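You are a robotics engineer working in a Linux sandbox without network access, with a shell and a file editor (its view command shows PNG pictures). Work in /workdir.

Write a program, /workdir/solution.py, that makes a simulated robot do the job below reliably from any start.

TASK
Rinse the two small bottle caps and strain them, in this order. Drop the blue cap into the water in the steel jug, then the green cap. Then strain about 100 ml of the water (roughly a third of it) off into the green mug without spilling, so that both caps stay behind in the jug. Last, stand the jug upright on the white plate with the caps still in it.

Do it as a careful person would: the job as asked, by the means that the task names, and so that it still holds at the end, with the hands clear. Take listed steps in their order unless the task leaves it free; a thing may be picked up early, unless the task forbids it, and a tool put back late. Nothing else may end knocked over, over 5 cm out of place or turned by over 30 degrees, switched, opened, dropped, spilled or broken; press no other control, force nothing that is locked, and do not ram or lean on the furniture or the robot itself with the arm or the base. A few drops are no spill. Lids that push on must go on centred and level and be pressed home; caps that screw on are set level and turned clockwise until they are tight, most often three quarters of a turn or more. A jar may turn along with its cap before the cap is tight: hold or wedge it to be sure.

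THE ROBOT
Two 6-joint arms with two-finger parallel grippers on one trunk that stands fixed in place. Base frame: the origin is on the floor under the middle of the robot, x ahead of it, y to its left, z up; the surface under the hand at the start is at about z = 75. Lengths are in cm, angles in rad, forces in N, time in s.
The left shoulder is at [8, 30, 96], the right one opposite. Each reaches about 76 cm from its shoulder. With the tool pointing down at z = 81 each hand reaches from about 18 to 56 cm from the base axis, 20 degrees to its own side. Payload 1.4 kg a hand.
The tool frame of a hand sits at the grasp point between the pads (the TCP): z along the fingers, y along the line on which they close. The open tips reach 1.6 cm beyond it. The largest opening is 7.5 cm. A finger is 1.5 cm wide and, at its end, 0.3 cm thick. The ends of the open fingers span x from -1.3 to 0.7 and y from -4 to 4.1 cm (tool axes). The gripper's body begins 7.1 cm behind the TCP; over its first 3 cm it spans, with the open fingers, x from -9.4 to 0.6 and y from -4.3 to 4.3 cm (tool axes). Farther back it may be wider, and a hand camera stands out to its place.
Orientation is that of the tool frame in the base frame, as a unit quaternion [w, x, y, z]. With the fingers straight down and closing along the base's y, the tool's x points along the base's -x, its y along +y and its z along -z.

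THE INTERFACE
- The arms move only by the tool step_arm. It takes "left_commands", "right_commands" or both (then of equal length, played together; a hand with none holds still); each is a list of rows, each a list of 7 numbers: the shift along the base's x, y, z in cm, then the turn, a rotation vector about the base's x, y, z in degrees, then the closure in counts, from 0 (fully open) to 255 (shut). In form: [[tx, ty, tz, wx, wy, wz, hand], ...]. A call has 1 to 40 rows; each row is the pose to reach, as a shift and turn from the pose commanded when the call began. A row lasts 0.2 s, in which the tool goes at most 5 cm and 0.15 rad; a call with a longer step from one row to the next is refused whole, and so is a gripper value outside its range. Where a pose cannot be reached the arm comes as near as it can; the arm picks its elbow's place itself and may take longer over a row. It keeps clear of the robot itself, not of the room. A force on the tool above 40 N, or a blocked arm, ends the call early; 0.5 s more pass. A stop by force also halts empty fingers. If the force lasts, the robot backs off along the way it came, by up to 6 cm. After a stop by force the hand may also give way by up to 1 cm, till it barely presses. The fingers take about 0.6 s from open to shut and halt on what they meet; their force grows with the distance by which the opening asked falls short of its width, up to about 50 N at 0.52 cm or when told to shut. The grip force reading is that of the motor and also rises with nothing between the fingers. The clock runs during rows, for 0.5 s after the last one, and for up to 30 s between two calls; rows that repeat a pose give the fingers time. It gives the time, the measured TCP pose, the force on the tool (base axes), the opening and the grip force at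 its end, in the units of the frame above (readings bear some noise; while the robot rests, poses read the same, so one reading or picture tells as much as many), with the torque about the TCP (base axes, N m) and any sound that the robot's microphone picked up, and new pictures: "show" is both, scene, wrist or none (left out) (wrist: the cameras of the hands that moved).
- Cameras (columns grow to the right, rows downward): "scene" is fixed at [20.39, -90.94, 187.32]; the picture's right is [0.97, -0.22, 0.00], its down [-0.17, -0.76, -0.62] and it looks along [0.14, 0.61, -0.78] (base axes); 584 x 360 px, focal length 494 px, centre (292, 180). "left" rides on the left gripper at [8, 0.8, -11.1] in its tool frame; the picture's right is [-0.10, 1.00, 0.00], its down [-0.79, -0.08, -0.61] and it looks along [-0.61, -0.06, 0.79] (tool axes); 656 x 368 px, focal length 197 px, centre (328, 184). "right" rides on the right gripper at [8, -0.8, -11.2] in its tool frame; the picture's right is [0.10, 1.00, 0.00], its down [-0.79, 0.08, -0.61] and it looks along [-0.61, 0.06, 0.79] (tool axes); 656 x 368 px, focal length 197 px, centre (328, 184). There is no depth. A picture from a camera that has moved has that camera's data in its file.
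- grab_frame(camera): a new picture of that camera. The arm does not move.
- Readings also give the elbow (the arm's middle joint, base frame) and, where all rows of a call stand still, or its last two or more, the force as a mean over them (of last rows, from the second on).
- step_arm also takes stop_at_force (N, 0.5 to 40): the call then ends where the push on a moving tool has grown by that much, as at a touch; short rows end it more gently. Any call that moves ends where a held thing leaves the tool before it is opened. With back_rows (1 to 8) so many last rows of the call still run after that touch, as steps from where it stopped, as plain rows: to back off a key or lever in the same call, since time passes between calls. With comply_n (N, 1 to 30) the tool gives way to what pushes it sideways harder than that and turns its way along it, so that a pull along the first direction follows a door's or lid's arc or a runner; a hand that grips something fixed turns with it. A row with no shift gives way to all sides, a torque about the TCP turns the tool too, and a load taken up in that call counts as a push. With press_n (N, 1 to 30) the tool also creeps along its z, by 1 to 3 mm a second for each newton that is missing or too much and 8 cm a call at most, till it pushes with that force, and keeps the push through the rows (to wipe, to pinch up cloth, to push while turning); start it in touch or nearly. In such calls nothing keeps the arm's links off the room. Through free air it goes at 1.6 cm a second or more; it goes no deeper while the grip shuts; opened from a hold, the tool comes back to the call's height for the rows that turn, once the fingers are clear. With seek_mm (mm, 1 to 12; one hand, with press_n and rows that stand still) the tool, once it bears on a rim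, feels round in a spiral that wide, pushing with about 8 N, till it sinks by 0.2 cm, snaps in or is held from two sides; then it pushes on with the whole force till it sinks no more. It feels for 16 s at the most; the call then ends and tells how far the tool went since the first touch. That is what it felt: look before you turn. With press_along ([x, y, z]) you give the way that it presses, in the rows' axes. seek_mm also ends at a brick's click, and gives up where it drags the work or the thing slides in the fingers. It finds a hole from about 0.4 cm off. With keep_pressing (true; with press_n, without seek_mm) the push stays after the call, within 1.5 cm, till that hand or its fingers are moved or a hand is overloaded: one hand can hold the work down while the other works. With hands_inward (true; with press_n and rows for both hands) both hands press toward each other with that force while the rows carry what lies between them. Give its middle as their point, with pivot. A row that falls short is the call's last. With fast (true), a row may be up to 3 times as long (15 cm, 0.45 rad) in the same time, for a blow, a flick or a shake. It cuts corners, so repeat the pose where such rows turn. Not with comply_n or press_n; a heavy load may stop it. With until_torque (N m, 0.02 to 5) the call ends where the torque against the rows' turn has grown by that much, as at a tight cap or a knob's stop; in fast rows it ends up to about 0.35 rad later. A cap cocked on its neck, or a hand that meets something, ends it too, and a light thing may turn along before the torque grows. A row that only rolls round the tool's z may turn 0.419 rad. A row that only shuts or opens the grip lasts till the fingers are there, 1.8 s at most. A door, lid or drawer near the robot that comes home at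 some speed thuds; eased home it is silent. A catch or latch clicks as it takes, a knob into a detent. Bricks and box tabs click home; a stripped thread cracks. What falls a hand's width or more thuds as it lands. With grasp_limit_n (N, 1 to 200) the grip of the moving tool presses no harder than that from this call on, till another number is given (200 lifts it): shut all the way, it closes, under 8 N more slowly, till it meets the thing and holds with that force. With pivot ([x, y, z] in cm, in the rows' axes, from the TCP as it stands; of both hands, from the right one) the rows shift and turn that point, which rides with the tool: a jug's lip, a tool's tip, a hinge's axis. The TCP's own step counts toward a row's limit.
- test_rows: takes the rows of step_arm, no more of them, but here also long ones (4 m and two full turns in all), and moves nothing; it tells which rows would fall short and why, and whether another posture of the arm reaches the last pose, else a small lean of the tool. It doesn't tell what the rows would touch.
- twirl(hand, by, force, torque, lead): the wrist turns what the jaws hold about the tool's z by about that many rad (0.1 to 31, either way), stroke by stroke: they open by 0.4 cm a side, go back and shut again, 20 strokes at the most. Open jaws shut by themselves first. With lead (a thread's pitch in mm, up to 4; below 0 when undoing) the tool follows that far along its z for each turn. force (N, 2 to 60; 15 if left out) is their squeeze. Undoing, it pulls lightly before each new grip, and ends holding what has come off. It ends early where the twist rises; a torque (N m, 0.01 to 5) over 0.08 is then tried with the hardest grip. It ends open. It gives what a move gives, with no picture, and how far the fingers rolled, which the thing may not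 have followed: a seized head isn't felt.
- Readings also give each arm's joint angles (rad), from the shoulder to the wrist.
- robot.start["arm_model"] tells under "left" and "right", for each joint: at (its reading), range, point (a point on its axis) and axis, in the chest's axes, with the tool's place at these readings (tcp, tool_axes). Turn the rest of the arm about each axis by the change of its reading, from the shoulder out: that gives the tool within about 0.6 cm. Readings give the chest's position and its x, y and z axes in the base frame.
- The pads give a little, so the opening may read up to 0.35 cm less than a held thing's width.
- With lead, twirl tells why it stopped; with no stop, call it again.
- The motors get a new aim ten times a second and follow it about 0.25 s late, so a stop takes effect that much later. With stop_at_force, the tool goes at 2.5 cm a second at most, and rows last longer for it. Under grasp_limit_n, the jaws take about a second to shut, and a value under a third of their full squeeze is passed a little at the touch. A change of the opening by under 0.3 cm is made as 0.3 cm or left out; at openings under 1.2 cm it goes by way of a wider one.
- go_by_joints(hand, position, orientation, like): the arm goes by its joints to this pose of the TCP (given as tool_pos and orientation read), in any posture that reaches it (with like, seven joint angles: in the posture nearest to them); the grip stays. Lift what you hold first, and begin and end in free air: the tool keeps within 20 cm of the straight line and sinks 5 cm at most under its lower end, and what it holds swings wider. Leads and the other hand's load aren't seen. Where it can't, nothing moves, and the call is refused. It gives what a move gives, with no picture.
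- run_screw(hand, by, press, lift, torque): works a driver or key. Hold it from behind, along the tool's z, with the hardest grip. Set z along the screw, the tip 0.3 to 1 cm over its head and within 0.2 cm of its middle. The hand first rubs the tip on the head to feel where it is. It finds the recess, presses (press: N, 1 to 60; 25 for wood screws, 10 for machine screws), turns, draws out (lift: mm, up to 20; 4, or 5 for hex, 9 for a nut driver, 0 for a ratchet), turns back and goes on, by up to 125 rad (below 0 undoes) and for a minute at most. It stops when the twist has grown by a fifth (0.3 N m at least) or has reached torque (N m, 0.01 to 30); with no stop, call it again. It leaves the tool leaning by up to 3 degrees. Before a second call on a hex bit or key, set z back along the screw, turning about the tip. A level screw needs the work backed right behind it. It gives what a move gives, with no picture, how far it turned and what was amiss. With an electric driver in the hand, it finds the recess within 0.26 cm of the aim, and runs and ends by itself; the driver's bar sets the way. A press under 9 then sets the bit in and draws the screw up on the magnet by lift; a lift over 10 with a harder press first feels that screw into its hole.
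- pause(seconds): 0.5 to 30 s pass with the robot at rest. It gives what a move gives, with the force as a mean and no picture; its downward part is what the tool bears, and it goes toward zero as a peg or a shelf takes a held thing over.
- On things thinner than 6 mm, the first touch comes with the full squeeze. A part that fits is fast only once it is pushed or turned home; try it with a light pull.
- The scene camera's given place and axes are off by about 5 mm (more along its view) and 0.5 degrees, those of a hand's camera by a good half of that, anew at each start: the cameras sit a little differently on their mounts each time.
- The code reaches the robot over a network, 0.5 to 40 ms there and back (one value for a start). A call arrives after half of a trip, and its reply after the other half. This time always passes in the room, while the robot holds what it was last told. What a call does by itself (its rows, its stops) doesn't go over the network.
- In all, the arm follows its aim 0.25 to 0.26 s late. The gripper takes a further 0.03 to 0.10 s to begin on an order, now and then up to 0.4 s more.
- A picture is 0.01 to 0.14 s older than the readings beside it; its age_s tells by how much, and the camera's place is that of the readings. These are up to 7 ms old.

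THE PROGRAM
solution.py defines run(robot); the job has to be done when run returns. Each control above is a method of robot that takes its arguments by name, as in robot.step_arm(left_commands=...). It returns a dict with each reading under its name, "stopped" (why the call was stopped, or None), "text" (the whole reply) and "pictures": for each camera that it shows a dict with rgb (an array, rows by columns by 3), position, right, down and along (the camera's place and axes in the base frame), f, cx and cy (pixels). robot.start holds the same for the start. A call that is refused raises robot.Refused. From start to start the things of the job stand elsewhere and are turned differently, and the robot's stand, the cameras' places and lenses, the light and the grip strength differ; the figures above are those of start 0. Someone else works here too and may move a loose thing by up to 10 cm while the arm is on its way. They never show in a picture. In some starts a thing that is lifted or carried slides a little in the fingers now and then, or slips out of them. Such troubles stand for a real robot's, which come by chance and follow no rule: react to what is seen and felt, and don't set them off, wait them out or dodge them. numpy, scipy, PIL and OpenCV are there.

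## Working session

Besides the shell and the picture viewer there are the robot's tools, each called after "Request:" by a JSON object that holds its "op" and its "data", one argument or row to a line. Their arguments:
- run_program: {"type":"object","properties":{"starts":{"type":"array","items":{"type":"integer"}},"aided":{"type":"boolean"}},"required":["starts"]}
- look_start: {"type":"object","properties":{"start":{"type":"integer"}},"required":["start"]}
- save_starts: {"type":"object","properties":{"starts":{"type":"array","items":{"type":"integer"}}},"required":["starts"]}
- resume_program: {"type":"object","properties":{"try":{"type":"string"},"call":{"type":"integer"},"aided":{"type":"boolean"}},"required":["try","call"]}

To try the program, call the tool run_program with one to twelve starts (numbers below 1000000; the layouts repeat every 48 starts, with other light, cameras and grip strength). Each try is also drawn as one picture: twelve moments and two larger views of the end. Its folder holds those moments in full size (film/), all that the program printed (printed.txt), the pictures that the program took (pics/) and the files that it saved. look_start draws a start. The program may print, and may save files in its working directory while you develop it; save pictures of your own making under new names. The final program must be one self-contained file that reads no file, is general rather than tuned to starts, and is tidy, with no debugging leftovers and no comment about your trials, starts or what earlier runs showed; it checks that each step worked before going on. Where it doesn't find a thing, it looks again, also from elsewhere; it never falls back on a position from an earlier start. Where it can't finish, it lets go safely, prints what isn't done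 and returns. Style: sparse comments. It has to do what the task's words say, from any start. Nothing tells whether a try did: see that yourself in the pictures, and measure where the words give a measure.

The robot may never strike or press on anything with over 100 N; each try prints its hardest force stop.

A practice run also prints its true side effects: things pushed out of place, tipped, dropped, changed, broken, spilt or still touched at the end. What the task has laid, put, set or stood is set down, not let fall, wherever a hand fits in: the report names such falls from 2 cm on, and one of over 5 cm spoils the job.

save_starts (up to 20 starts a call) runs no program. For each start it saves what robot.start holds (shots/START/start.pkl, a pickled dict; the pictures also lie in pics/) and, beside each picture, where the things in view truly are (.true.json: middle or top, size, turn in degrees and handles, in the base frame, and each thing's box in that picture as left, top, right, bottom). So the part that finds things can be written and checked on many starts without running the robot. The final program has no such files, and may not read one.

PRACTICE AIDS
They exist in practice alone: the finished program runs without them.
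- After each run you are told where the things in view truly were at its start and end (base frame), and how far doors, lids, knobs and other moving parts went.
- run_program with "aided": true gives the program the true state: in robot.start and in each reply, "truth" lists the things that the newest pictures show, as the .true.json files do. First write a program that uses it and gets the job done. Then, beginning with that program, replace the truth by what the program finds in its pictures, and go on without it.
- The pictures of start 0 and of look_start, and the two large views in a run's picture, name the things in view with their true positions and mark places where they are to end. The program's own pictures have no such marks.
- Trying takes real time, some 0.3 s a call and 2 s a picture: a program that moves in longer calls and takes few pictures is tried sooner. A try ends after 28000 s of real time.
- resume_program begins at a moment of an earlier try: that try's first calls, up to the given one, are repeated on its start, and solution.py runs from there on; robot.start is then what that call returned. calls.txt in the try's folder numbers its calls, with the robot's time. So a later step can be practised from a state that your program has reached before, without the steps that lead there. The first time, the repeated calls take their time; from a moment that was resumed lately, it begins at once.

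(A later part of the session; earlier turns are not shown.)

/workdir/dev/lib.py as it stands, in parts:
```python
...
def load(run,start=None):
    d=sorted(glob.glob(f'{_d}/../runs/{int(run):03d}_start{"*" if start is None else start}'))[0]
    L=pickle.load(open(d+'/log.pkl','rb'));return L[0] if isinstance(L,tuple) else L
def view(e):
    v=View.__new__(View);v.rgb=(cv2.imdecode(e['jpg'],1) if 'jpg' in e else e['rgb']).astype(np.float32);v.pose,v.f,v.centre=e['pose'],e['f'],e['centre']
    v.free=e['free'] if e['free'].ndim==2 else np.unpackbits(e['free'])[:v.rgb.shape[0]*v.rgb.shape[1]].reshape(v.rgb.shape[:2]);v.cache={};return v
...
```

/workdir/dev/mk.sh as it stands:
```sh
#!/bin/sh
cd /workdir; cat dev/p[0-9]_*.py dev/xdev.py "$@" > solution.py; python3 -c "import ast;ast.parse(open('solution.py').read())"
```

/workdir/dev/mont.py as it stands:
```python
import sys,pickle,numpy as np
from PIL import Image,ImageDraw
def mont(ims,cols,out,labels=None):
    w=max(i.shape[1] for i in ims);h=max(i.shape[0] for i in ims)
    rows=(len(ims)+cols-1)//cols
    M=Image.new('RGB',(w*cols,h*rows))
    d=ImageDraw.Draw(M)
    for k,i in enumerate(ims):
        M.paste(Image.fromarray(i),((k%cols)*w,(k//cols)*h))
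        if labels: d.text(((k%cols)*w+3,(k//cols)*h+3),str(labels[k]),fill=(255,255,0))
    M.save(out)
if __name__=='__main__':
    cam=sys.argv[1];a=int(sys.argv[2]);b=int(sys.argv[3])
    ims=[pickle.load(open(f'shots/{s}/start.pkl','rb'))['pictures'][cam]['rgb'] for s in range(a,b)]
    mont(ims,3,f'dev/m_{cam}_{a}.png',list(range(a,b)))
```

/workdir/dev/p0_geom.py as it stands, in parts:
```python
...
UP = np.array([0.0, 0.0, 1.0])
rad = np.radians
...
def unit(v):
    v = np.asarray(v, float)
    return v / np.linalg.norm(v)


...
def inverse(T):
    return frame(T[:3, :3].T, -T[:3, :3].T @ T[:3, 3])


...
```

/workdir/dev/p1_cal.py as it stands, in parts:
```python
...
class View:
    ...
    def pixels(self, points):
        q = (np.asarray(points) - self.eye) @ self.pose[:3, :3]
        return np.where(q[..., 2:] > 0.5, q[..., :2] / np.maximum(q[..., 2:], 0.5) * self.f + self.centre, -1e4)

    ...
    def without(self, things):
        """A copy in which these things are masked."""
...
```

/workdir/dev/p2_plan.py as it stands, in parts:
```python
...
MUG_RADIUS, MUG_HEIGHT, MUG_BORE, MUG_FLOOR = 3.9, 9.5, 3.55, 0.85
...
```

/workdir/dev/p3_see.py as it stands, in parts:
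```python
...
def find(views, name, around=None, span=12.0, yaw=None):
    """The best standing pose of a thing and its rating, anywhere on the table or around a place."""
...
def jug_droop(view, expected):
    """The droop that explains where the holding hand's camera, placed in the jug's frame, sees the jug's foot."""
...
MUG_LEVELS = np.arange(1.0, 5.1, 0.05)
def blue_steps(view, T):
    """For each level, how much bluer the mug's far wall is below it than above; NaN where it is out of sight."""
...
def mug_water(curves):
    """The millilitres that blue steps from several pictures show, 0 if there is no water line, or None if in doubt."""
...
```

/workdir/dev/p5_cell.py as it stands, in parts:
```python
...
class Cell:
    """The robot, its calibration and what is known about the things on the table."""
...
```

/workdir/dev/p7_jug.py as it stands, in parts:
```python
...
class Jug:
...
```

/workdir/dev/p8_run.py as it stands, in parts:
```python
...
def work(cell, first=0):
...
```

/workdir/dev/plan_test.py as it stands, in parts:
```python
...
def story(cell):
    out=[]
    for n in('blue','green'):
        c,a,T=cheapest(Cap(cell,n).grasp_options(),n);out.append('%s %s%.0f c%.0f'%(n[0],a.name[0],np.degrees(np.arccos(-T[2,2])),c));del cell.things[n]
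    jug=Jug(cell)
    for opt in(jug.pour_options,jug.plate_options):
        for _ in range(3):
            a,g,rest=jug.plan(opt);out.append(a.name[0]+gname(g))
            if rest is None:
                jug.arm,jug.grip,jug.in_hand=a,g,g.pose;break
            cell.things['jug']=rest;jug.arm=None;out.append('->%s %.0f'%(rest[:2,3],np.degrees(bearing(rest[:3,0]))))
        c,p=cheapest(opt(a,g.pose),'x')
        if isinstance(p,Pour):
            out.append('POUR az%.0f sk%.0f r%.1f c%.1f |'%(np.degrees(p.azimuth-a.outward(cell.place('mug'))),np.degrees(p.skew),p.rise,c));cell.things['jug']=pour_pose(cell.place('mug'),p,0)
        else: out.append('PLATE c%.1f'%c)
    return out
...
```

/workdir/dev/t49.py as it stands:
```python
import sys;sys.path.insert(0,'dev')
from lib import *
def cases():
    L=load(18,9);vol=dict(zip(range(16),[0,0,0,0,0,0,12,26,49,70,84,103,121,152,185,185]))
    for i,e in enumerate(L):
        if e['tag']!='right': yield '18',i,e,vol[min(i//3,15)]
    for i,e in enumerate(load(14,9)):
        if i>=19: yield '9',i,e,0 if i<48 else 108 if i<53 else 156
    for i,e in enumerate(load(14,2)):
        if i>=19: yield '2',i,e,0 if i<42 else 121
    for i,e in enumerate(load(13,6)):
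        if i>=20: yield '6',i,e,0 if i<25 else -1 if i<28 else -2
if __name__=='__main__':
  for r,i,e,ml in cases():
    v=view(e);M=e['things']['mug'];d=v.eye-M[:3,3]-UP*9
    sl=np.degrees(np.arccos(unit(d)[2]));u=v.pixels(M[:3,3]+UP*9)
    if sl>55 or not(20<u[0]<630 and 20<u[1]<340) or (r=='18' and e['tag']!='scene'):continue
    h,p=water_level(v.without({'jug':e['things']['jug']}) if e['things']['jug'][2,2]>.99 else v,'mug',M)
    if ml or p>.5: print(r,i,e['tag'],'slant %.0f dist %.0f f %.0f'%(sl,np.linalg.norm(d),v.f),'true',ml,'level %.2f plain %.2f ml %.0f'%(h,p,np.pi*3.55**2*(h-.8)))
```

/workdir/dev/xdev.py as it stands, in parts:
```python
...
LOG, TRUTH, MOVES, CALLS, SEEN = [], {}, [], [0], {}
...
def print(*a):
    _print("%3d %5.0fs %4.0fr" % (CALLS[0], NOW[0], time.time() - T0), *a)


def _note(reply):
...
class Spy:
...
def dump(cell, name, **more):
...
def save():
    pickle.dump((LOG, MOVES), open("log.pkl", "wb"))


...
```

```bash
cd /workdir; cat > dev/t55.py <<'E'
import sys;sys.path.insert(0,'dev')
from lib import *
def seq(L,idx,tr):
    first=None;droop=0
    for i,t in zip(idx,tr):
        e=L[i];v=view(e);J=e['things']['jug']
        own=copy.copy(v);own.pose=inverse(J)@v.pose
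        seen=jug_droop(own,(first or 0)+droop)
        if first is None: first=seen
        elif seen is not None and abs(seen-first-droop)>rad(1.2): droop=seen-first
        print(i,t,None if seen is None else round(np.degrees(seen-first),1),round(np.degrees(droop),1), 'first',np.degrees(first).round(1))
seq(load(19,2),range(16),[0,.5,2,2,7,9,12.6,12.7,12,12,13,12,12,18.5,19,18])
L=load(18,9);idx=[i for i,e in enumerate(L) if e['tag']=='right'];seq(L,idx,[0]*99)
E
python3 dev/t55.py
cat > dev/t56.py <<'E'
import sys;sys.path.insert(0,'dev')
from lib import *
from t49 import cases
for r,i,e,ml in cases():
    v=view(e);M=e['things']['mug'];d=v.eye-M[:3,3]-UP*9
    sl=np.degrees(np.arccos(unit(d)[2]));u=v.pixels(M[:3,3]+UP*9)
    if sl>45 or not(20<u[0]<630 and 20<u[1]<340) or e['tag']=='scene':continue
    w=v.without({'jug':e['things']['jug']}) if e['things']['jug'][2,2]>.99 else v
    T,s=find([w],'mug',M[:3,3])
    c=blue_steps(w,T);s0=np.nan_to_num(c)
    print(r,i,e['tag'],'slant %.0f dist %.0f'%(sl,np.linalg.norm(d)),'true',ml,'score %.2f peak %.3f at %.0f from %.1f'%(s,s0.max(),39.6*(MUG_LEVELS[np.argmax(s0)]-MUG_FLOOR),MUG_LEVELS[np.argmax(np.isfinite(c))]),mug_water([c]),mug_water([c,c]))
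E
python3 dev/t56.py
```

```text
0 0 0.0 0.0 first -1.4
1 0.5 -0.1 0.0 first -1.4
2 2 1.7 1.7 first -1.4
3 2 1.7 1.7 first -1.4
4 7 6.2 6.2 first -1.4
5 9 7.5 7.5 first -1.4
6 12.6 11.7 11.7 first -1.4
7 12.7 11.7 11.7 first -1.4
8 12 11.7 11.7 first -1.4
9 12 11.7 11.7 first -1.4
10 13 11.9 11.7 first -1.4
11 12 11.7 11.7 first -1.4
12 12 11.8 11.7 first -1.4
13 18.5 18.5 18.5 first -1.4
14 19 18.7 18.5 first -1.4
15 18 18.6 18.5 first -1.4
0 0 0.0 0.0 first 0.9
3 0 -0.4 0.0 first 0.9
6 0 -0.4 0.0 first 0.9
9 0 -0.4 0.0 first 0.9
12 0 -0.4 0.0 first 0.9
15 0 -0.3 0.0 first 0.9
18 0 -0.4 0.0 first 0.9
21 0 -0.4 0.0 first 0.9
24 0 -0.3 0.0 first 0.9
27 0 -0.2 0.0 first 0.9
30 0 -0.2 0.0 first 0.9
33 0 -0.3 0.0 first 0.9
36 0 -0.2 0.0 first 0.9
39 0 -0.3 0.0 first 0.9
42 0 -0.3 0.0 first 0.9
45 0 -0.3 0.0 first 0.9
18 2 left slant 37 dist 21 true 0 score 0.48 peak 0.006 at 154 from 1.0 None None
18 5 left slant 37 dist 21 true 0 score 0.48 peak 0.006 at 166 from 1.0 None None
18 8 left slant 37 dist 21 true 0 score 0.48 peak 0.005 at 101 from 1.0 None None
18 11 left slant 37 dist 21 true 0 score 0.49 peak 0.006 at 164 from 1.0 None None
18 14 left slant 37 dist 21 true 0 score 0.49 peak 0.006 at 166 from 1.0 None None
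18 17 left slant 37 dist 21 true 0 score 0.48 peak 0.008 at 160 from 1.0 None None
18 20 left slant 37 dist 21 true 12 score 0.51 peak 0.010 at 166 from 1.0 None None
18 23 left slant 37 dist 21 true 26 score 0.51 peak 0.106 at 22 from 1.0 None 23.67862196664028
18 26 left slant 37 dist 21 true 49 score 0.50 peak 0.119 at 55 from 1.0 None 53.8145026707028
18 29 left slant 37 dist 21 true 70 score 0.53 peak 0.145 at 75 from 1.0 None 73.17498803800113
18 32 left slant 37 dist 21 true 84 score 0.51 peak 0.115 at 87 from 1.0 None 86.29211109789917
18 35 left slant 37 dist 21 true 103 score 0.46 peak 0.094 at 103 from 1.0 None 103.85342145267514
18 38 left slant 37 dist 21 true 121 score 0.50 peak 0.086 at 117 from 1.0 None 118.96631758613638
18 41 left slant 37 dist 21 true 152 score 0.48 peak 0.120 at 156 from 1.0 None 155.93285393977965
18 44 left slant 37 dist 21 true 185 score 0.49 peak 0.034 at 166 from 1.0 None None
18 47 left slant 31 dist 18 true 185 score 0.36 peak 0.012 at 166 from 1.0 None None
9 19 right slant 40 dist 21 true 0 score 0.63 peak 0.014 at 97 from 1.0 None None
9 27 left slant 45 dist 30 true 0 score 0.00 peak 0.000 at 6 from 1.0 None None
9 44 left slant 4 dist 22 true 0 score 0.24 peak 0.000 at 48 from 1.0 None None
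9 45 left slant 22 dist 24 true 0 score 0.30 peak 0.000 at 6 from 1.0 None None
9 48 left slant 3 dist 21 true 108 score 0.24 peak 0.000 at 6 from 1.0 None None
9 49 left slant 23 dist 24 true 108 score 0.34 peak 0.000 at 6 from 1.0 None None
9 50 left slant 30 dist 20 true 108 score 0.30 peak 0.182 at 107 from 1.0 None 107.381086868273
9 53 left slant 11 dist 21 true 156 score 0.43 peak 0.001 at 87 from 1.0 None None
9 54 left slant 14 dist 23 true 156 score 0.17 peak 0.000 at 6 from 1.0 None None
9 55 left slant 33 dist 28 true 156 score 0.57 peak 0.143 at 154 from 1.0 None 153.6921250187337
9 56 left slant 17 dist 32 true 156 score 0.25 peak -0.002 at 10 from 1.0 None None
9 57 left slant 25 dist 20 true 156 score 0.32 peak 0.167 at 152 from 1.0 None 150.62244759687883
2 19 right slant 32 dist 19 true 0 score 0.48 peak -0.003 at 166 from 1.0 None None
2 20 right slant 25 dist 22 true 0 score 0.39 peak 0.002 at 81 from 1.0 None None
6 23 left slant 32 dist 27 true 0 score 0.36 peak 0.016 at 26 from 1.0 None None
6 26 left slant 33 dist 27 true -1 score 0.41 peak 0.130 at 46 from 1.0 None 47.86380311676741
6 29 left slant 33 dist 27 true -2 score 0.39 peak 0.123 at 125 from 1.0 None 118.44007162992786
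6 31 right slant 42 dist 24 true -2 score 0.50 peak 0.207 at 113 from 1.1 None 113.8717866509791
```

```bash
cd /workdir; sed -i 's/c,a,T=cheapest(Cap/c,a,T,_=cheapest(Cap/; s/jug.arm,jug.grip,jug.in_hand=a,g,g.pose/jug.arm,jug.grip,jug.as_taken=a,g,g.pose/' dev/plan_test.py
(OMP_NUM_THREADS=1 python3 dev/plan_test.py "range(0,18)" > /tmp/a.txt 2>&1 &  OMP_NUM_THREADS=1 python3 dev/plan_test.py "range(18,36)" > /tmp/b.txt 2>&1; wait); cat /tmp/a.txt /tmp/b.txt
```

```text
0 b r0 c4 g r0 c3 rR20@-101 ->[ 40. -20.] -120 rH55@0 POUR az-50 sk0 r0.0 c0.0 | rH55@0 PLATE c0.0 4s
1 b r0 c5 g r0 c3 rH55@0 POUR az50 sk0 r0.0 c0.0 | rH55@0 PLATE c0.0 3s
2 b l0 c5 g l0 c5 lR20@-69 ->[52. 16.] -120 rH65@0 POUR az-70 sk12 r0.0 c3.1 | rH65@0 ->[48.  0.] 160 lH55@0 PLATE c0.0 4s
3 b l0 c7 g r0 c8 rR35@-101 ->[56.  0.] -120 rH65@0 POUR az-70 sk12 r0.0 c3.1 | rH65@0 ->[52. -8.] 140 lH55@0 PLATE c0.0 3s
4 b r0 c6 g r0 c4 rR20@-69 ->[ 40. -12.] -100 rH65@0 POUR az-50 sk0 r0.0 c0.0 | rH65@0 PLATE c0.0 4s
5 b l0 c5 g r0 c4 rR20@-76 ->[44. -8.] 160 rH55@0 POUR az-50 sk0 r0.0 c0.0 | rH55@0 PLATE c0.0 4s
6 b l0 c5 g l0 c6 rH55@0 POUR az-70 sk12 r0.0 c3.1 | rH55@0 ->[44. -4.] 160 lH55@0 PLATE c0.0 3s
7 b l0 c6 g r0 c4 rR20@69 ->[ 48. -12.] 140 rH65@0 POUR az20 sk0 r0.0 c0.1 | rH65@0 PLATE c0.0 4s
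8 b l0 c5 g l0 c3 lR20@-101 ->[44. 24.] -120 lH55@0 POUR az-70 sk12 r0.0 c3.1 | lH55@0 PLATE c0.0 4s
9 b l0 c4 g r45 c11 lR20@-101 ->[40. 12.] -140 rH55@0 POUR az50 sk0 r0.0 c0.0 | rH55@0 PLATE c0.0 4s
10 b l0 c4 g l0 c4 lR20@-101 ->[40. 12.] -100 rH65@0 POUR az30 sk0 r0.0 c0.0 | rH65@0 ->[48.  8.] -140 lH55@0 PLATE c0.0 5s
11 b l0 c5 g r0 c5 lR20@-119 ->[44.  4.] -80 rH65@0 POUR az70 sk-34 r0.0 c8.9 | rH65@0 PLATE c0.0 2s
12 b l0 c5 g l0 c6 lR20@-69 ->[48.  8.] -120 rH55@0 POUR az-70 sk12 r0.0 c3.1 | rH55@0 ->[44.  0.] 160 lH55@0 PLATE c0.0 4s
13 b l0 c6 g r0 c7 lH55@0 ->[52.  0.] 160 rH65@0 POUR az-60 sk12 r0.0 c4.3 | rH65@0 ->[48. -4.] 160 lH55@0 PLATE c0.0 3s
14 b l0 c3 g l0 c5 lR20@-119 ->[44. 12.] -100 rH65@0 POUR az-50 sk0 r0.0 c0.0 | rH65@0 ->[44. -4.] 160 lH55@0 PLATE c0.0 5s
15 b l0 c4 g l0 c5 rH65@0 POUR az30 sk0 r0.0 c0.0 | rH65@0 ->[48.  4.] -140 lH55@0 PLATE c0.0 3s
16 b l0 c6 g r0 c7 lR20@-119 ->[44.  4.] -100 rH55@0 POUR az-70 sk12 r0.0 c3.1 | rH55@0 ->[44. -4.] 160 lH55@0 PLATE c0.0 3s
17 b l0 c3 g l0 c4 lH55@0 ->[44. 12.] 100 lH65@0 POUR az-60 sk12 r0.0 c3.6 | lH65@0 PLATE c0.0 4s
18 b l0 c7 g r0 c4 rR20@-101 ->[44.  0.] -120 rH65@0 POUR az30 sk0 r0.0 c0.0 | rH65@0 PLATE c0.0 5s
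19 b l0 c5 g r0 c4 lR20@-94 ->[44.  0.] -120 rH65@0 POUR az20 sk0 r0.0 c1.8 | rH65@0 ->[52.  0.] -160 lH55@0 PLATE c0.0 5s
20 b r45 c12 g r0 c7 rH55@0 POUR az-80 sk34 r0.0 c8.9 | rH55@0 ->[ 60. -12.] 140 lH65@0 PLATE c0.1 1s
21 b l0 c5 g r0 c4 rH55@0 POUR az60 sk0 r0.0 c0.0 | rH55@0 ->[ 48. -12.] 180 lH55@0 PLATE c0.0 3s
22 b l0 c7 g r0 c7 rH45@0 POUR az80 sk-12 r0.0 c3.2 | rH45@0 ->[ 56. -12.] 180 lH55@0 PLATE c0.0 2s
23 b l0 c6 g l0 c5 rH65@0 POUR az-70 sk12 r0.0 c3.1 | rH65@0 ->[48.  0.] 160 lH55@0 PLATE c0.0 2s
24 b l0 c4 g l0 c6 rH55@0 POUR az-70 sk12 r0.0 c3.1 | rH55@0 ->[44.  4.] 160 lH55@0 PLATE c0.0 3s
25 b l0 c5 g r0 c5 rR20@69 ->[44. -8.] 140 rH55@0 POUR az60 sk0 r0.0 c0.0 | rH55@0 PLATE c0.0 4s
26 b l0 c5 g r0 c6 lR20@-119 ->[44.  8.] -100 rH65@0 POUR az20 sk0 r0.0 c0.6 | rH65@0 PLATE c0.1 5s
27 b l0 c4 g l0 c5 lR20@-69 ->[48.  8.] -120 rH55@0 POUR az-70 sk12 r0.0 c3.1 | rH55@0 ->[48. -4.] 140 lH55@0 PLATE c0.0 4s
28 b l0 c6 g r0 c6 rR20@69 ->[48. -8.] 140 rH55@0 POUR az-70 sk12 r0.0 c3.1 | rH55@0 ->[48. -8.] 140 lH55@0 PLATE c0.0 4s
29 b r0 c6 g r0 c5 rH65@0 POUR az-50 sk0 r0.0 c0.0 | rH65@0 PLATE c0.0 2s
30 b l30 c10 g r15 c8 lH55@0 ->[60. -4.] 160 rH65@0 POUR az-70 sk24 r0.0 c6.3 | rH65@0 ->[ 60. -12.] 140 lH65@0 PLATE c0.0 2s
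31 b r0 c6 g r0 c4 lH55@0 ->[ 48. -12.] 140 rH65@0 POUR az-20 sk0 r0.0 c0.3 | rH65@0 PLATE c0.0 4s
32 b l0 c7 g r15 c6 rH65@0 POUR az-50 sk0 r0.0 c0.0 | rH65@0 PLATE c1.8 2s
33 b r15 c6 g r0 c4 rR20@-101 ->[44. -8.] -140 rH55@0 POUR az-50 sk0 r0.0 c0.0 | rH55@0 PLATE c0.2 4s
34 b l0 c6 g r0 c7 rR20@-69 ->[ 44. -12.] -100 rH65@0 POUR az20 sk0 r0.0 c1.1 | rH65@0 ->[ 52. -16.] 180 lH55@0 PLATE c0.0 5s
35 b l0 c4 g l0 c5 lH55@0 ->[48.  8.] 160 rH65@0 POUR az30 sk0 r0.0 c0.0 | rH65@0 ->[48.  0.] 180 lH55@0 PLATE c0.0 4s
```

```bash
cd /workdir; cat > dev/x10.py <<'E'


def run(robot):
    _note(robot.start)
    cell = Cell(Spy(robot))
    survey, strain = cell.survey, Jug.strain
    def first():
        survey()
        dump(cell, "s1", brink=cell.brink)
    cell.survey = first
    def second(self):
        if "s2" not in SEEN:
            SEEN["s2"] = 1
            dump(cell, "s2", brink=cell.brink)
        strain(self)
    Jug.strain = second
    try:
        work(cell)
        dump(cell, "s9", brink=cell.brink)
    finally:
        save()
E
dev/mk.sh dev/x10.py
```

```text
(no output)
```

Request:
{"op": "run_program", "data": {
  "starts": [2,9,11,20],
  "aided": true
}}

```text
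start 2: the program ran to its end; ended at 874 s after 462 calls; force stops 0; side effects: none; picture: runs/020_start2/film.png
truly, at the start (base frame, cm): lid middle [42.0, 28.9, 75.6], turned -90.0 degrees; steel milk jug middle [51.9, 13.6, 80.5], turned -90.0 degrees; lid middle [36.0, 7.9, 75.5], turned -90.0 degrees; mug middle [55.6, -11.6, 79.7], turned -133.0 degrees; side plate middle [68.9, 41.2, 76.0], turned -89.0 degrees
truly, at the end (base frame, cm): steel milk jug middle [67.3, 40.6, 81.1], turned -170.0 degrees; mug middle [55.6, -11.6, 79.7], turned -133.0 degrees; side plate middle [68.9, 41.2, 76.0], turned -89.0 degrees
droop 0.0 tilt 0.9 true 1 [ 1.57  0.21 -0.12]
410   789s 2754r    hang 161 seen -0.0 droop 0.0 tilt 0.2 true 0 [ 1.48  0.21 -0.2 ]
412   790s 2759r    hang 162 seen -0.0 droop 0.0 tilt 0.2 true 0 [ 1.51  0.29 -0.18]
413   790s 2760r    moved? [163] plate True near 0.70 hidden 0.25 [ 0.81 -1.05] [ 1.91 -0.06  0.  ]
413   790s 2760r trouble: the plate is not where it was
413   790s 2760r >> Jug  put_down
414   790s 2761r    hang 164 seen -0.0 droop 0.0 tilt 0.2 true 0 [ 1.51  0.29 -0.18]
414   790s 2761r >> Jug  carry
415   790s 2763r    hang 165 seen -0.0 droop 0.0 tilt 0.2 true 0 [ 1.51  0.29 -0.18]
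416   794s 2779r    off left [-0.05  0.4  -0.57] 0.5 deg load 0.35
417   794s 2780r    hang 166 seen 0.1 droop 0.0 tilt 0.4 true 0 [ 1.6   0.19 -0.18]
419   795s 2784r    hang 167 seen 0.1 droop 0.0 tilt 0.1 true 0 [ 1.64  0.16 -0.11]
419   795s 2784r >> Jug  set_down
420   796s 2790r    off left [ 0.15 -0.23  0.57] 0.9 deg load 0.35
421   796s 2791r    hang 168 seen 0.2 droop 0.0 tilt 0.6 true 1 [ 1.63  0.19 -0.1 ]
427   806s 2818r    after set_down true [52.6, 27.3, 80.5] yaw -161.0 tilt 0 (call 427) | believed [54.26 27.37 80.5 ] yaw -160 tilt 0.0 None
429   814s 2834r >> Jug  serve
430   814s 2835r >> Cell  study jug
432   821s 2851r    find [170] jug 0.83 [56.14 28.08] [ 1.79  0.18 -0.16]
432   821s 2851r plan plate_options left handle lean 55 at 0 None 0.2s
432   821s 2851r >> Jug  take left
439   837s 2884r    shut left 1.22 53.0
440   837s 2885r    hang 173 seen 0.0 droop 0.0 tilt 0.8 true 0 [1.98 0.21 0.23]
444   842s 2900r    hang 174 seen -0.1 droop 0.0 tilt 0.3 true 1 [1.84 0.23 0.01]
444   842s 2900r >> Jug  carry
445   842s 2902r    hang 175 seen -0.1 droop 0.0 tilt 0.3 true 1 [1.84 0.23 0.01]
447   846s 2916r    hang 176 seen -0.1 droop 0.0 tilt 0.7 true 0 [ 1.7   0.35 -0.12]
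449   847s 2921r    hang 177 seen -0.1 droop 0.0 tilt 0.2 true 1 [ 1.76  0.32 -0.09]
450   847s 2922r >> Jug  set_down
452   849s 2928r    hang 179 seen 0.4 droop 0.0 tilt 0.4 true 1 [1.85 0.41 0.02]
457   858s 2954r    off left [-0.08  0.12 -0.65] 0.4 deg load 0.00
458   859s 2957r    after set_down true [67.3, 40.6, 81.1] yaw -170.0 tilt 0 (call 458) | believed [68.99 40.83 81.1 ] yaw -170 tilt 0.0 None
458   859s 2957r >> Cell  study jug
460   865s 2970r    find [180] jug 0.79 [71.03 41.27] [ 1.91  0.34 -0.12]
461   865s 2973r    moved? [180, 181] plate False near 0.74 hidden 0.08 [0. 0.] [ 1.91 -0.06  0.  ]
462   874s 2983r done
462   874s 2983r == dumped s9 at call 462

start 9: the program ran to its end; ended at 483 s after 236 calls; force stops 0; side effects: none; picture: runs/020_start9/film.png
truly, at the start (base frame, cm): lid middle [27.6, 20.0, 75.6], turned -90.0 degrees; steel milk jug middle [35.3, 10.5, 80.5], turned 175.0 degrees; lid middle [21.6, -1.0, 75.5], turned -90.0 degrees; mug middle [41.3, -9.6, 79.7], turned -46.0 degrees; side plate middle [57.9, 17.7, 76.0], turned -82.0 degrees
truly, at the end (base frame, cm): steel milk jug middle [56.6, 16.7, 81.1], turned -137.0 degrees; mug middle [41.3, -9.6, 79.7], turned -46.0 degrees; side plate middle [57.9, 17.7, 76.0], turned -82.0 degrees
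    hang 77 seen -1.1 droop -1.2 tilt 0.3 true 1 [-0.94  0.07 -0.19]
190   388s 1112r    moved? [77, 78] mug False near 0.50 hidden 0.00 [0. 0.] [ -0.95   0.22 -62.17]
190   388s 1112r >> Jug  tip
190   388s 1112r tip az 70 skew -12 rise 1.5 water 247 keep 204
192   393s 1145r    hang 79 seen -1.1 droop -1.2 tilt 43.0 true 44 [-0.99  0.21  0.04]
194   395s 1159r    hang 80 seen -1.1 droop -1.2 tilt 48.7 true 50 [-1.05  0.19  0.11]
195   395s 1161r    moved? [80, 81] mug False near 0.39 hidden 0.43 [0. 0.] [ -0.95   0.22 -62.17]
197   398s 1188r    hang 82 seen -0.7 droop -1.2 tilt 56.9 true 58 [-1.05  0.19  0.04]
202   405s 1249r    hang 83 seen -0.6 droop -1.2 tilt 60.5 true 62 [-0.98  0.29  0.13]
205   411s 1291r    hang 84 seen -1.1 droop -1.2 tilt 20.2 true 21 [-0.97  0.14 -0.  ]
207   414s 1310r    hang 85 seen -1.1 droop -1.2 tilt 0.3 true 1 [-0.88  0.14 -0.15]
207   414s 1310r >> Jug  measure
209   421s 1340r    find [86] mug 0.44 [39.05 -8.09] [-0.97  0.18 -0.66]
209   421s 1340r    steps [86] peak 0.137 at 101 ml, from 1.0
211   428s 1370r    find [87] mug 0.41 [39.02 -8.06] [  -1.      0.21 -172.34]
211   428s 1370r    steps [87] peak 0.186 at 105 ml, from 1.0
211   428s 1370r MUG 104 kept 203 sum 307
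211   428s 1370r about 104 ml are in the mug
211   428s 1370r >> Jug  serve
212   428s 1377r plan plate_options right handle lean 55 at 0 None 0.3s
213   436s 1402r >> Jug  carry
214   436s 1404r    hang 89 seen -1.1 droop -1.2 tilt 0.2 true 1 [-0.91  0.1  -0.17]
216   440s 1419r    hang 90 seen -1.1 droop -1.2 tilt 0.6 true 1 [-1.18  0.26 -0.14]
218   443s 1434r    hang 91 seen -0.9 droop -1.2 tilt 0.4 true 1 [-1.31  0.22 -0.22]
219   446s 1448r    off right [0.28 0.2  0.66] 1.5 deg load 0.48
220   446s 1449r    hang 92 seen -1.0 droop -1.2 tilt 1.5 true 1 [-1.46  0.07 -0.36]
222   447s 1455r    hang 93 seen -1.0 droop -1.2 tilt 0.5 true 0 [-1.46  0.07 -0.43]
223   447s 1456r >> Jug  set_down
225   449s 1465r    hang 95 seen -0.1 droop -1.2 tilt 0.9 true 2 [-1.51  0.18 -0.43]
230   458s 1499r    off right [-0.36 -0.18 -1.54] 1.6 deg load 0.00
231   459s 1501r    after set_down true [56.6, 16.7, 81.1] yaw -137.0 tilt 0 (call 231) | believed [55.25 16.77 81.1 ] yaw -136 tilt 0.0 None
231   459s 1501r >> Cell  study jug
234   475s 1530r    find [96] jug 0.79 [56.75 18.16] [-1.2   0.19  0.78]
235   475s 1533r    moved? [96, 97] plate False near 0.64 hidden 0.11 [0. 0.] [-1.31  0.35  0.  ]
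236   483s 1543r done
236   483s 1543r == dumped s9 at call 236

start 11: the program ran to its end; ended at 484 s after 233 calls; force stops 0; side effects: none; picture: runs/020_start11/film.png
truly, at the start (base frame, cm): lid middle [28.8, 7.6, 75.6], turned -45.0 degrees; steel milk jug middle [46.0, 4.8, 80.5], turned -38.0 degrees; lid middle [39.5, -11.5, 75.5], turned -45.0 degrees; mug middle [66.7, -11.1, 79.7], turned 130.0 degrees; side plate middle [47.7, 31.7, 76.0], turned 163.0 degrees
truly, at the end (base frame, cm): steel milk jug middle [45.7, 30.4, 81.1], turned -123.0 degrees; mug middle [66.7, -11.1, 79.7], turned 130.0 degrees; side plate middle [47.7, 31.7, 76.0], turned 163.0 degrees
8  -0.88  0.09]
184   380s 1182r    off right [ 0.05 -0.03  0.7 ] 0.6 deg load 0.48
186   381s 1190r    hang 72 seen 0.0 droop 0.0 tilt 48.5 true 49 [-0.78 -0.88  0.02]
187   381s 1192r    moved? [72, 73] mug False near 0.61 hidden 0.00 [0. 0.] [-0.45 -0.72  1.22]
189   386s 1230r    hang 74 seen -0.0 droop 0.0 tilt 60.4 true 61 [-0.67 -0.77  0.08]
193   392s 1282r    hang 75 seen -0.0 droop 0.0 tilt 64.0 true 65 [-0.61 -0.82  0.22]
194   394s 1303r    off right [-0.05  0.08 -0.84] 1.1 deg load 0.48
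195   398s 1329r    off right [-0.11  0.06  0.74] 1.0 deg load 0.48
196   398s 1331r    hang 76 seen -0.1 droop 0.0 tilt 20.1 true 21 [-0.84 -0.99 -0.03]
198   401s 1351r    hang 77 seen 1.1 droop 0.0 tilt 0.1 true 1 [-0.79 -1.08 -0.25]
198   401s 1351r >> Jug  measure
201   412s 1400r    find [78] mug 0.58 [ 67.5  -13.12] [-0.39 -0.61  0.46]
201   412s 1400r    steps [78] peak 0.170 at 103 ml, from 1.0
203   422s 1440r    find [79] mug 0.46 [ 67.42 -13.11] [-0.47 -0.59  0.79]
203   422s 1440r    steps [79] peak 0.250 at 103 ml, from 1.0
203   422s 1440r MUG 104 kept 171 sum 275
203   422s 1440r about 104 ml are in the mug
203   422s 1440r >> Jug  serve
204   422s 1446r plan plate_options right handle lean 55 at 0 None 0.3s
206   433s 1491r >> Jug  carry
207   433s 1492r    hang 81 seen 1.1 droop 0.0 tilt 0.2 true 1 [-0.75 -1.08 -0.28]
208   439s 1520r    off right [-0.14  0.27 -1.01] 1.1 deg load 0.48
209   439s 1522r    hang 82 seen 0.2 droop 0.0 tilt 1.1 true 1 [-0.8  -0.88 -0.15]
210   442s 1539r    off right [0.26 0.08 0.86] 1.5 deg load 0.48
211   442s 1540r    hang 83 seen -0.0 droop 0.0 tilt 1.5 true 2 [-0.58 -1.   -0.16]
213   445s 1558r    hang 84 seen 0.0 droop 0.0 tilt 0.6 true 0 [-0.47 -0.97 -0.13]
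215   449s 1576r    hang 85 seen 0.0 droop 0.0 tilt 0.9 true 0 [-0.16 -1.1  -0.31]
217   450s 1582r    hang 86 seen 0.0 droop 0.0 tilt 0.5 true 0 [-0.17 -1.09 -0.31]
218   450s 1584r >> Jug  set_down
220   451s 1593r    hang 88 seen 0.7 droop 0.0 tilt 0.9 true 1 [-0.11 -1.09 -0.21]
226   461s 1635r    off right [-0.08 -0.5  -1.62] 2.2 deg load 0.00
227   462s 1638r    after set_down true [45.7, 30.4, 81.1] yaw -123.0 tilt 0 (call 227) | believed [45.49 29.32 81.1 ] yaw -124 tilt 0.0 None
227   462s 1638r >> Cell  study jug
231   478s 1670r    find [89] jug 0.74 [46.69 31.44] [-0.02 -0.51 -0.3 ]
232   478s 1673r    moved? [89, 90] plate False near 0.71 hidden 0.17 [0. 0.] [-1.18 -0.84 -0.  ]
233   484s 1680r done
233   484s 1680r == dumped s9 at call 233

start 20: the program ran to its end; ended at 640 s after 388 calls; force stops 0; side effects: none; picture: runs/020_start20/film.png
truly, at the start (base frame, cm): lid middle [51.9, 10.0, 75.6], turned -90.0 degrees; steel milk jug middle [62.2, -5.7, 80.5], turned -107.0 degrees; lid middle [45.9, -11.0, 75.5], turned -90.0 degrees; mug middle [69.5, -23.4, 79.7], turned 32.0 degrees; side plate middle [82.8, 26.0, 76.0], turned 156.0 degrees
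truly, at the end (base frame, cm): steel milk jug middle [80.9, 25.5, 81.1], turned 177.0 degrees; mug middle [69.5, -23.4, 79.7], turned 32.0 degrees; side plate middle [82.8, 26.0, 76.0], turned 156.0 degrees
5]
337   546s 2100r >> Jug  set_down
339   547s 2108r    hang 138 seen 0.1 droop 0.0 tilt 0.6 true 1 [-0.63 -0.68  0.03]
345   557s 2143r    after set_down true [59.2, -10.2, 80.5] yaw 140.0 tilt 0 (call 345) | believed [ 58.58 -10.81  80.5 ] yaw 140 tilt 0.0 None
345   557s 2143r >> Cell  study mug
347   562s 2157r    find [139] mug 0.47 [ 67.36 -24.8 ] [-0.57 -0.42 -4.5 ]
349   566s 2166r    find [140] mug 0.43 [ 67.55 -24.8 ] [-0.38 -0.42 -3.54]
349   566s 2166r    steps [140] peak 0.162 at 131 ml, from 1.0
351   572s 2179r    find [141] mug 0.33 [ 66.97 -25.09] [-0.96 -0.71 -1.58]
351   572s 2179r    steps [141] peak 0.124 at 131 ml, from 1.0
351   572s 2179r MUG 130 kept 153 sum 282
351   572s 2179r about 130 ml are in the mug
351   572s 2179r >> Jug  serve
352   572s 2182r >> Cell  study jug
354   576s 2190r    find [143] jug 0.84 [ 60.12 -12.12] [-0.49 -0.74 -0.12]
354   576s 2190r plan plate_options left handle lean 65 at 0 None 0.1s
355   584s 2204r >> Jug  take left
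362   598s 2236r    shut left 1.24 53.5
363   598s 2238r    hang 146 seen 0.0 droop 0.0 tilt 0.3 true 0 [-0.59 -0.61  0.05]
364   600s 2246r    off left [-0.05  0.11 -0.73] 0.5 deg load 0.35
365   602s 2253r    off left [-0.09  0.27 -0.54] 0.8 deg load 0.35
367   603s 2257r    hang 147 seen 0.0 droop 0.0 tilt 0.8 true 1 [-0.59 -0.42 -0.09]
367   603s 2257r >> Jug  carry
368   603s 2258r    hang 148 seen 0.1 droop 0.0 tilt 0.8 true 1 [-0.59 -0.42 -0.09]
369   606s 2269r    off left [ 0.16 -0.42  1.42] 1.7 deg load 0.35
370   606s 2270r    hang 149 seen 0.9 droop 0.0 tilt 1.7 true 2 [-0.47 -0.77 -0.08]
372   609s 2285r    hang 150 seen 4.8 droop 4.8 tilt 5.0 true 5 [-0.33 -0.79 -0.18]
373   611s 2290r    off left [-0.27  0.07 -1.54] 1.6 deg load 0.35
375   612s 2295r    hang 151 seen 5.0 droop 4.8 tilt 0.1 true 1 [-0.45 -0.95 -0.23]
376   612s 2296r >> Jug  set_down
377   613s 2302r    off left [ 0.12 -0.06  1.35] 1.0 deg load 0.35
378   613s 2303r    hang 153 seen 5.5 droop 4.8 tilt 1.0 true 1 [-0.37 -0.92 -0.09]
383   622s 2330r    off left [-0.   -0.15 -0.9 ] 0.3 deg load 0.00
384   624s 2332r    after set_down true [80.9, 25.5, 81.1] yaw 177.0 tilt 0 (call 384) | believed [80.5  24.63 81.1 ] yaw 176 tilt 0.0 None
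384   624s 2332r >> Cell  study jug
386   631s 2345r    find [154] jug 0.76 [83.28 23.88] [ 0.53 -1.53 -1.95]
387   631s 2347r    moved? [154, 155] plate False near 0.75 hidden 0.10 [0. 0.] [-0.46 -1.5  -0.  ]
388   640s 2358r done
388   640s 2358r == dumped s9 at call 388
```

```bash
cd /workdir; grep -v -e " hang " -e " off " runs/020_start2/printed.txt | cut -c1-170
```

```text
  6    12s   19r    find [0] blue 0.67 [41.64 28.77] [-0.36 -0.13  0.  ]
  6    12s   19r    find [0] green 0.82 [35.84  7.67] [-0.16 -0.23  0.  ]
  6    12s   19r    find [0] mug 0.60 [ 56.7  -10.44] [-0.16 -0.19  0.5 ]
  6    12s   19r    find [0] plate 0.82 [68.53 41.08] [-0.37 -0.12  0.  ]
  6    12s   19r    find [0] jug 0.83 [51.67 15.28] [-0.23 -0.17  1.12]
 40   120s  213r    find [0] blue 0.55 [43.83 28.64] [ 1.83 -0.26  0.  ]
 40   120s  213r    find [0] green 0.83 [37.75  8.  ] [1.75 0.1  0.  ]
 40   120s  213r    find [0] mug 0.61 [ 58.64 -10.25] [ 1.78 -0.    0.21]
 40   120s  213r    find [0] plate 0.82 [70.72 41.36] [1.82 0.16 0.  ]
 40   120s  213r    find [0] jug 0.84 [53.67 15.59] [1.77 0.14 0.46]
 40   120s  213r >> Cell  study jug
 42   126s  225r    find [18] jug 0.91 [53.58 15.48] [ 1.68  0.03 -9.09]
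 42   126s  225r >> Cell  study mug
 45   139s  247r    find [19] mug 0.38 [ 58.5  -10.05] [1.64 0.2  2.54]
 45   139s  247r >> Cell  study plate
 48   153s  270r    find [20] plate 0.65 [70.   42.19] [1.1  0.99 0.  ]
 48   153s  270r == dumped s1 at call 48
 49   153s  273r >> Cap blue pick
 53   161s  286r    find [23] blue 0.90 [43.71 29.07] [1.71 0.17 0.  ]
 55   164s  292r    find [24] blue 0.89 [43.73 29.07] [1.73 0.17 0.  ]
 60   172s  304r    shut left 3.1 13.3
 61   175s  308r >> Cap blue drop
 64   177s  317r    near [26] jug 0.85 hidden 0.00 [0.08 0.  ] [ 1.76  0.03 -9.09]
 73   188s  339r >> Cap blue in_jug
 73   188s  339r >> Cell  study jug
 75   194s  351r    find [27] jug 0.80 [53.73 15.48] [1.83 0.03 0.  ]
 75   194s  351r    inside [27] blue 4.8 [52.9, 14.7, 76.0]
 76   194s  354r >> Cap green pick
 80   201s  366r    find [30] green 0.90 [37.74  8.01] [1.74 0.11 0.  ]
 82   204s  373r    find [31] green 0.85 [37.67  8.01] [1.67 0.11 0.  ]
 84   210s  384r    shut left 2.66 8.8
 85   213s  391r >> Cap green drop
 88   215s  399r    near [33] jug 0.87 hidden 0.00 [ 0.19 -0.08] [ 2.02 -0.04  0.  ]
 94   223s  416r >> Cap green in_jug
 94   223s  416r >> Cell  study jug
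 96   229s  426r    find [34] jug 0.81 [53.7  15.52] [ 1.8   0.07 -1.09]
 96   229s  426r    inside [34] green 4.0 [52.7, 15.1, 77.2]
 96   229s  426r == dumped s2 at call 96
 96   229s  426r >> Jug  strain
 97   229s  429r >> Cell  study jug
 99   234s  439r    find [36] jug 0.88 [53.61 15.62] [1.71 0.18 0.  ]
 99   234s  440r plan pour_options left rim lean 20 at -69 (array([52., 16.]), -100) 1.0s
 99   234s  440r >> Jug  take left
104   242s  457r    moved? [37, 38] jug False near 0.87 hidden 0.00 [0. 0.] [1.71 0.18 0.  ]
106   246s  469r    shut left 0.58 53.0
110   250s  493r >> Jug  carry
115   251s  506r >> Jug  set_down
123   264s  555r    after set_down true [50.8, 14.4, 80.5] yaw -97.0 tilt 0 (call 123) | believed [51.68 14.18 80.5 ] yaw -100 tilt 0.0 None
124   264s  556r >> Cell  study jug
126   266s  563r    find [47] jug 0.92 [52.72 16.34] [ 1.69  0.11 -0.5 ]
126   266s  563r plan pour_options right handle lean 55 at 0 None 0.7s
127   274s  578r >> Jug  take right
134   288s  613r    shut right 1.25 52.6
140   295s  648r >> Jug  carry
149   303s  697r    moved? [56, 57] mug False near 0.52 hidden 0.00 [0. 0.] [1.64 0.2  2.54]
149   303s  697r >> Jug  tip
149   303s  697r tip az -80 skew 24 rise 0.0 water 345 keep 250
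154   309s  742r    moved? [59, 60] mug False near 0.57 hidden 0.00 [0. 0.] [1.64 0.2  2.54]
168   331s  919r >> Jug  measure
170   340s  950r    find [65] mug 0.31 [ 58.64 -10.12] [1.78 0.12 2.54]
170   340s  950r    steps [65] peak 0.154 at 20 ml, from 1.0
170   340s  950r >> Jug  put_down
172   350s  983r >> Jug  carry
176   352s  995r >> Jug  set_down
184   364s 1039r    after set_down true [48.7, 0.4, 80.5] yaw 160.0 tilt 0 (call 184) | believed [50.26  0.63 80.5 ] yaw 160 tilt 0.0 None
184   364s 1039r >> Cell  study mug
186   369s 1056r    find [71] mug 0.55 [ 58.58 -10.11] [ 1.72  0.14 -0.63]
188   372s 1066r    find [72] mug 0.53 [ 58.53 -10.14] [ 1.67  0.11 -0.37]
188   372s 1066r    steps [72] peak 0.272 at 24 ml, from 1.0
190   377s 1080r    find [73] mug 0.45 [ 58.56 -10.06] [1.7  0.18 1.95]
190   377s 1080r    steps [73] peak 0.219 at 32 ml, from 1.0
190   377s 1080r MUG 27 kept 250 sum 276
191   377s 1083r >> Cell  study jug
194   392s 1120r    find [75] jug 0.72 [52.19 -0.11] [ 1.75  0.12 -1.75]
194   392s 1121r plan pour_options right handle lean 55 at 0 None 0.8s
195   401s 1141r >> Jug  take right
202   415s 1183r    shut right 1.22 52.6
209   422s 1214r >> Jug  carry
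217   427s 1237r    moved? [83, 84] mug False near 0.54 hidden 0.00 [0. 0.] [1.7  0.18 1.95]
217   427s 1237r >> Jug  tip
217   427s 1237r tip az -80 skew 24 rise 0.0 water 250 keep 180
225   436s 1310r    moved? [86, 87] mug False near 0.54 hidden 0.00 [0. 0.] [1.7  0.18 1.95]
235   454s 1466r >> Jug  measure
237   464s 1505r    find [92] mug 0.29 [ 58.45 -10.09] [1.59 0.15 2.8 ]
237   464s 1505r    steps [92] peak 0.142 at 81 ml, from 1.0
237   464s 1506r >> Jug  put_down
239   474s 1551r >> Jug  carry
244   477s 1570r >> Jug  set_down
252   489s 1628r    after set_down true [48.4, 0.7, 80.5] yaw 161.0 tilt 0 (call 252) | believed [50.26  0.63 80.5 ] yaw 160 tilt 0.0 None
252   489s 1628r >> Cell  study mug
254   494s 1646r    find [98] mug 0.58 [ 58.59 -10.09] [ 1.73  0.15 -0.54]
256   497s 1657r    find [99] mug 0.53 [ 58.56 -10.16] [ 1.7   0.09 -0.26]
256   497s 1657r    steps [99] peak 0.219 at 87 ml, from 1.0
258   502s 1671r    find [100] mug 0.45 [ 58.58 -10.11] [1.72 0.14 1.16]
258   502s 1671r    steps [100] peak 0.193 at 85 ml, from 1.0
258   502s 1671r MUG 88 kept 179 sum 267
259   502s 1675r >> Cell  study jug
262   517s 1711r    find [102] jug 0.73 [51.92  0.11] [ 1.77  0.01 -1.12]
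262   517s 1712r plan pour_options right handle lean 55 at 0 None 0.7s
263   526s 1736r >> Jug  take right
272   543s 1795r    shut right 1.18 52.7
277   548s 1825r >> Jug  carry
284   552s 1849r    moved? [110, 111] mug False near 0.49 hidden 0.00 [0. 0.] [1.72 0.14 1.16]
284   552s 1849r >> Jug  tip
284   552s 1849r tip az -80 skew 24 rise 0.0 water 179 keep 167
292   562s 1914r    moved? [113, 114] mug False near 0.58 hidden 0.00 [0. 0.] [1.72 0.14 1.16]
303   580s 2009r >> Jug  measure
305   588s 2038r    find [119] mug 0.56 [ 58.55 -10.  ] [1.69 0.25 1.  ]
305   588s 2038r    steps [119] peak 0.177 at 85 ml, from 1.0
307   594s 2060r    find [120] mug 0.48 [ 58.44 -10.11] [ 1.58  0.14 -0.26]
307   594s 2060r    steps [120] peak 0.163 at 87 ml, from 1.0
307   594s 2060r MUG 87 kept 164 sum 251
307   594s 2060r >> Jug  put_down
310   606s 2096r >> Jug  carry
315   610s 2117r >> Jug  set_down
323   621s 2168r    after set_down true [49.7, -0.3, 80.5] yaw 160.0 tilt 0 (call 323) | believed [50.26  0.63 80.5 ] yaw 160 tilt 0.0 None
324   621s 2169r >> Cell  study jug
328   640s 2203r    find [127] jug 0.69 [53.17 -0.73] [ 1.73  0.2  -0.46]
328   640s 2203r plan pour_options right handle lean 55 at 0 None 0.7s
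329   648s 2218r >> Jug  take right
336   663s 2254r    shut right 1.22 52.8
340   668s 2271r >> Jug  carry
347   671s 2287r    moved? [135, 136] mug False near 0.53 hidden 0.00 [0. 0.] [ 1.58  0.14 -0.26]
347   671s 2287r >> Jug  tip
347   671s 2287r tip az -80 skew 24 rise 0.0 water 164 keep 152
353   679s 2335r    moved? [138, 139] mug False near 0.63 hidden 0.00 [0. 0.] [ 1.58  0.14 -0.26]
365   698s 2460r >> Jug  measure
367   707s 2490r    find [144] mug 0.30 [ 58.67 -10.16] [1.81 0.09 1.71]
367   707s 2490r    steps [144] peak 0.129 at 135 ml, from 1.0
367   707s 2490r >> Jug  put_down
369   717s 2524r >> Jug  carry
374   720s 2542r >> Jug  set_down
382   732s 2580r    after set_down true [48.5, 0.4, 80.5] yaw 160.0 tilt 0 (call 382) | believed [50.26  0.63 80.5 ] yaw 160 tilt 0.0 None
382   732s 2580r >> Cell  study mug
384   737s 2590r    find [150] mug 0.57 [ 58.67 -10.17] [ 1.81  0.08 -0.63]
386   740s 2598r    find [151] mug 0.55 [ 58.59 -10.19] [ 1.73  0.06 -0.37]
386   740s 2598r    steps [151] peak 0.215 at 131 ml, from 1.0
388   745s 2608r    find [152] mug 0.42 [ 58.77 -10.09] [1.9  0.15 0.68]
388   745s 2608r    steps [152] peak 0.169 at 135 ml, from 1.0
388   745s 2608r MUG 132 kept 151 sum 283
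388   745s 2608r about 132 ml are in the mug
388   745s 2608r >> Jug  serve
389   745s 2611r >> Cell  study jug
392   760s 2649r    find [154] jug 0.77 [51.92 -0.05] [1.68 0.19 0.46]
392   760s 2649r plan plate_options left handle lean 55 at 0 None 0.2s
392   760s 2649r >> Jug  take left
401   776s 2698r    shut left 1.22 53.3
405   781s 2718r >> Jug  carry
413   790s 2760r    moved? [163] plate True near 0.70 hidden 0.25 [ 0.81 -1.05] [ 1.91 -0.06  0.  ]
413   790s 2760r trouble: the plate is not where it was
413   790s 2760r >> Jug  put_down
414   790s 2761r >> Jug  carry
419   795s 2784r >> Jug  set_down
427   806s 2818r    after set_down true [52.6, 27.3, 80.5] yaw -161.0 tilt 0 (call 427) | believed [54.26 27.37 80.5 ] yaw -160 tilt 0.0 None
429   814s 2834r >> Jug  serve
430   814s 2835r >> Cell  study jug
432   821s 2851r    find [170] jug 0.83 [56.14 28.08] [ 1.79  0.18 -0.16]
432   821s 2851r plan plate_options left handle lean 55 at 0 None 0.2s
432   821s 2851r >> Jug  take left
439   837s 2884r    shut left 1.22 53.0
444   842s 2900r >> Jug  carry
450   847s 2922r >> Jug  set_down
458   859s 2957r    after set_down true [67.3, 40.6, 81.1] yaw -170.0 tilt 0 (call 458) | believed [68.99 40.83 81.1 ] yaw -170 tilt 0.0 None
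458   859s 2957r >> Cell  study jug
460   865s 2970r    find [180] jug 0.79 [71.03 41.27] [ 1.91  0.34 -0.12]
461   865s 2973r    moved? [180, 181] plate False near 0.74 hidden 0.08 [0. 0.] [ 1.91 -0.06  0.  ]
462   874s 2983r done
462   874s 2983r == dumped s9 at call 462
```

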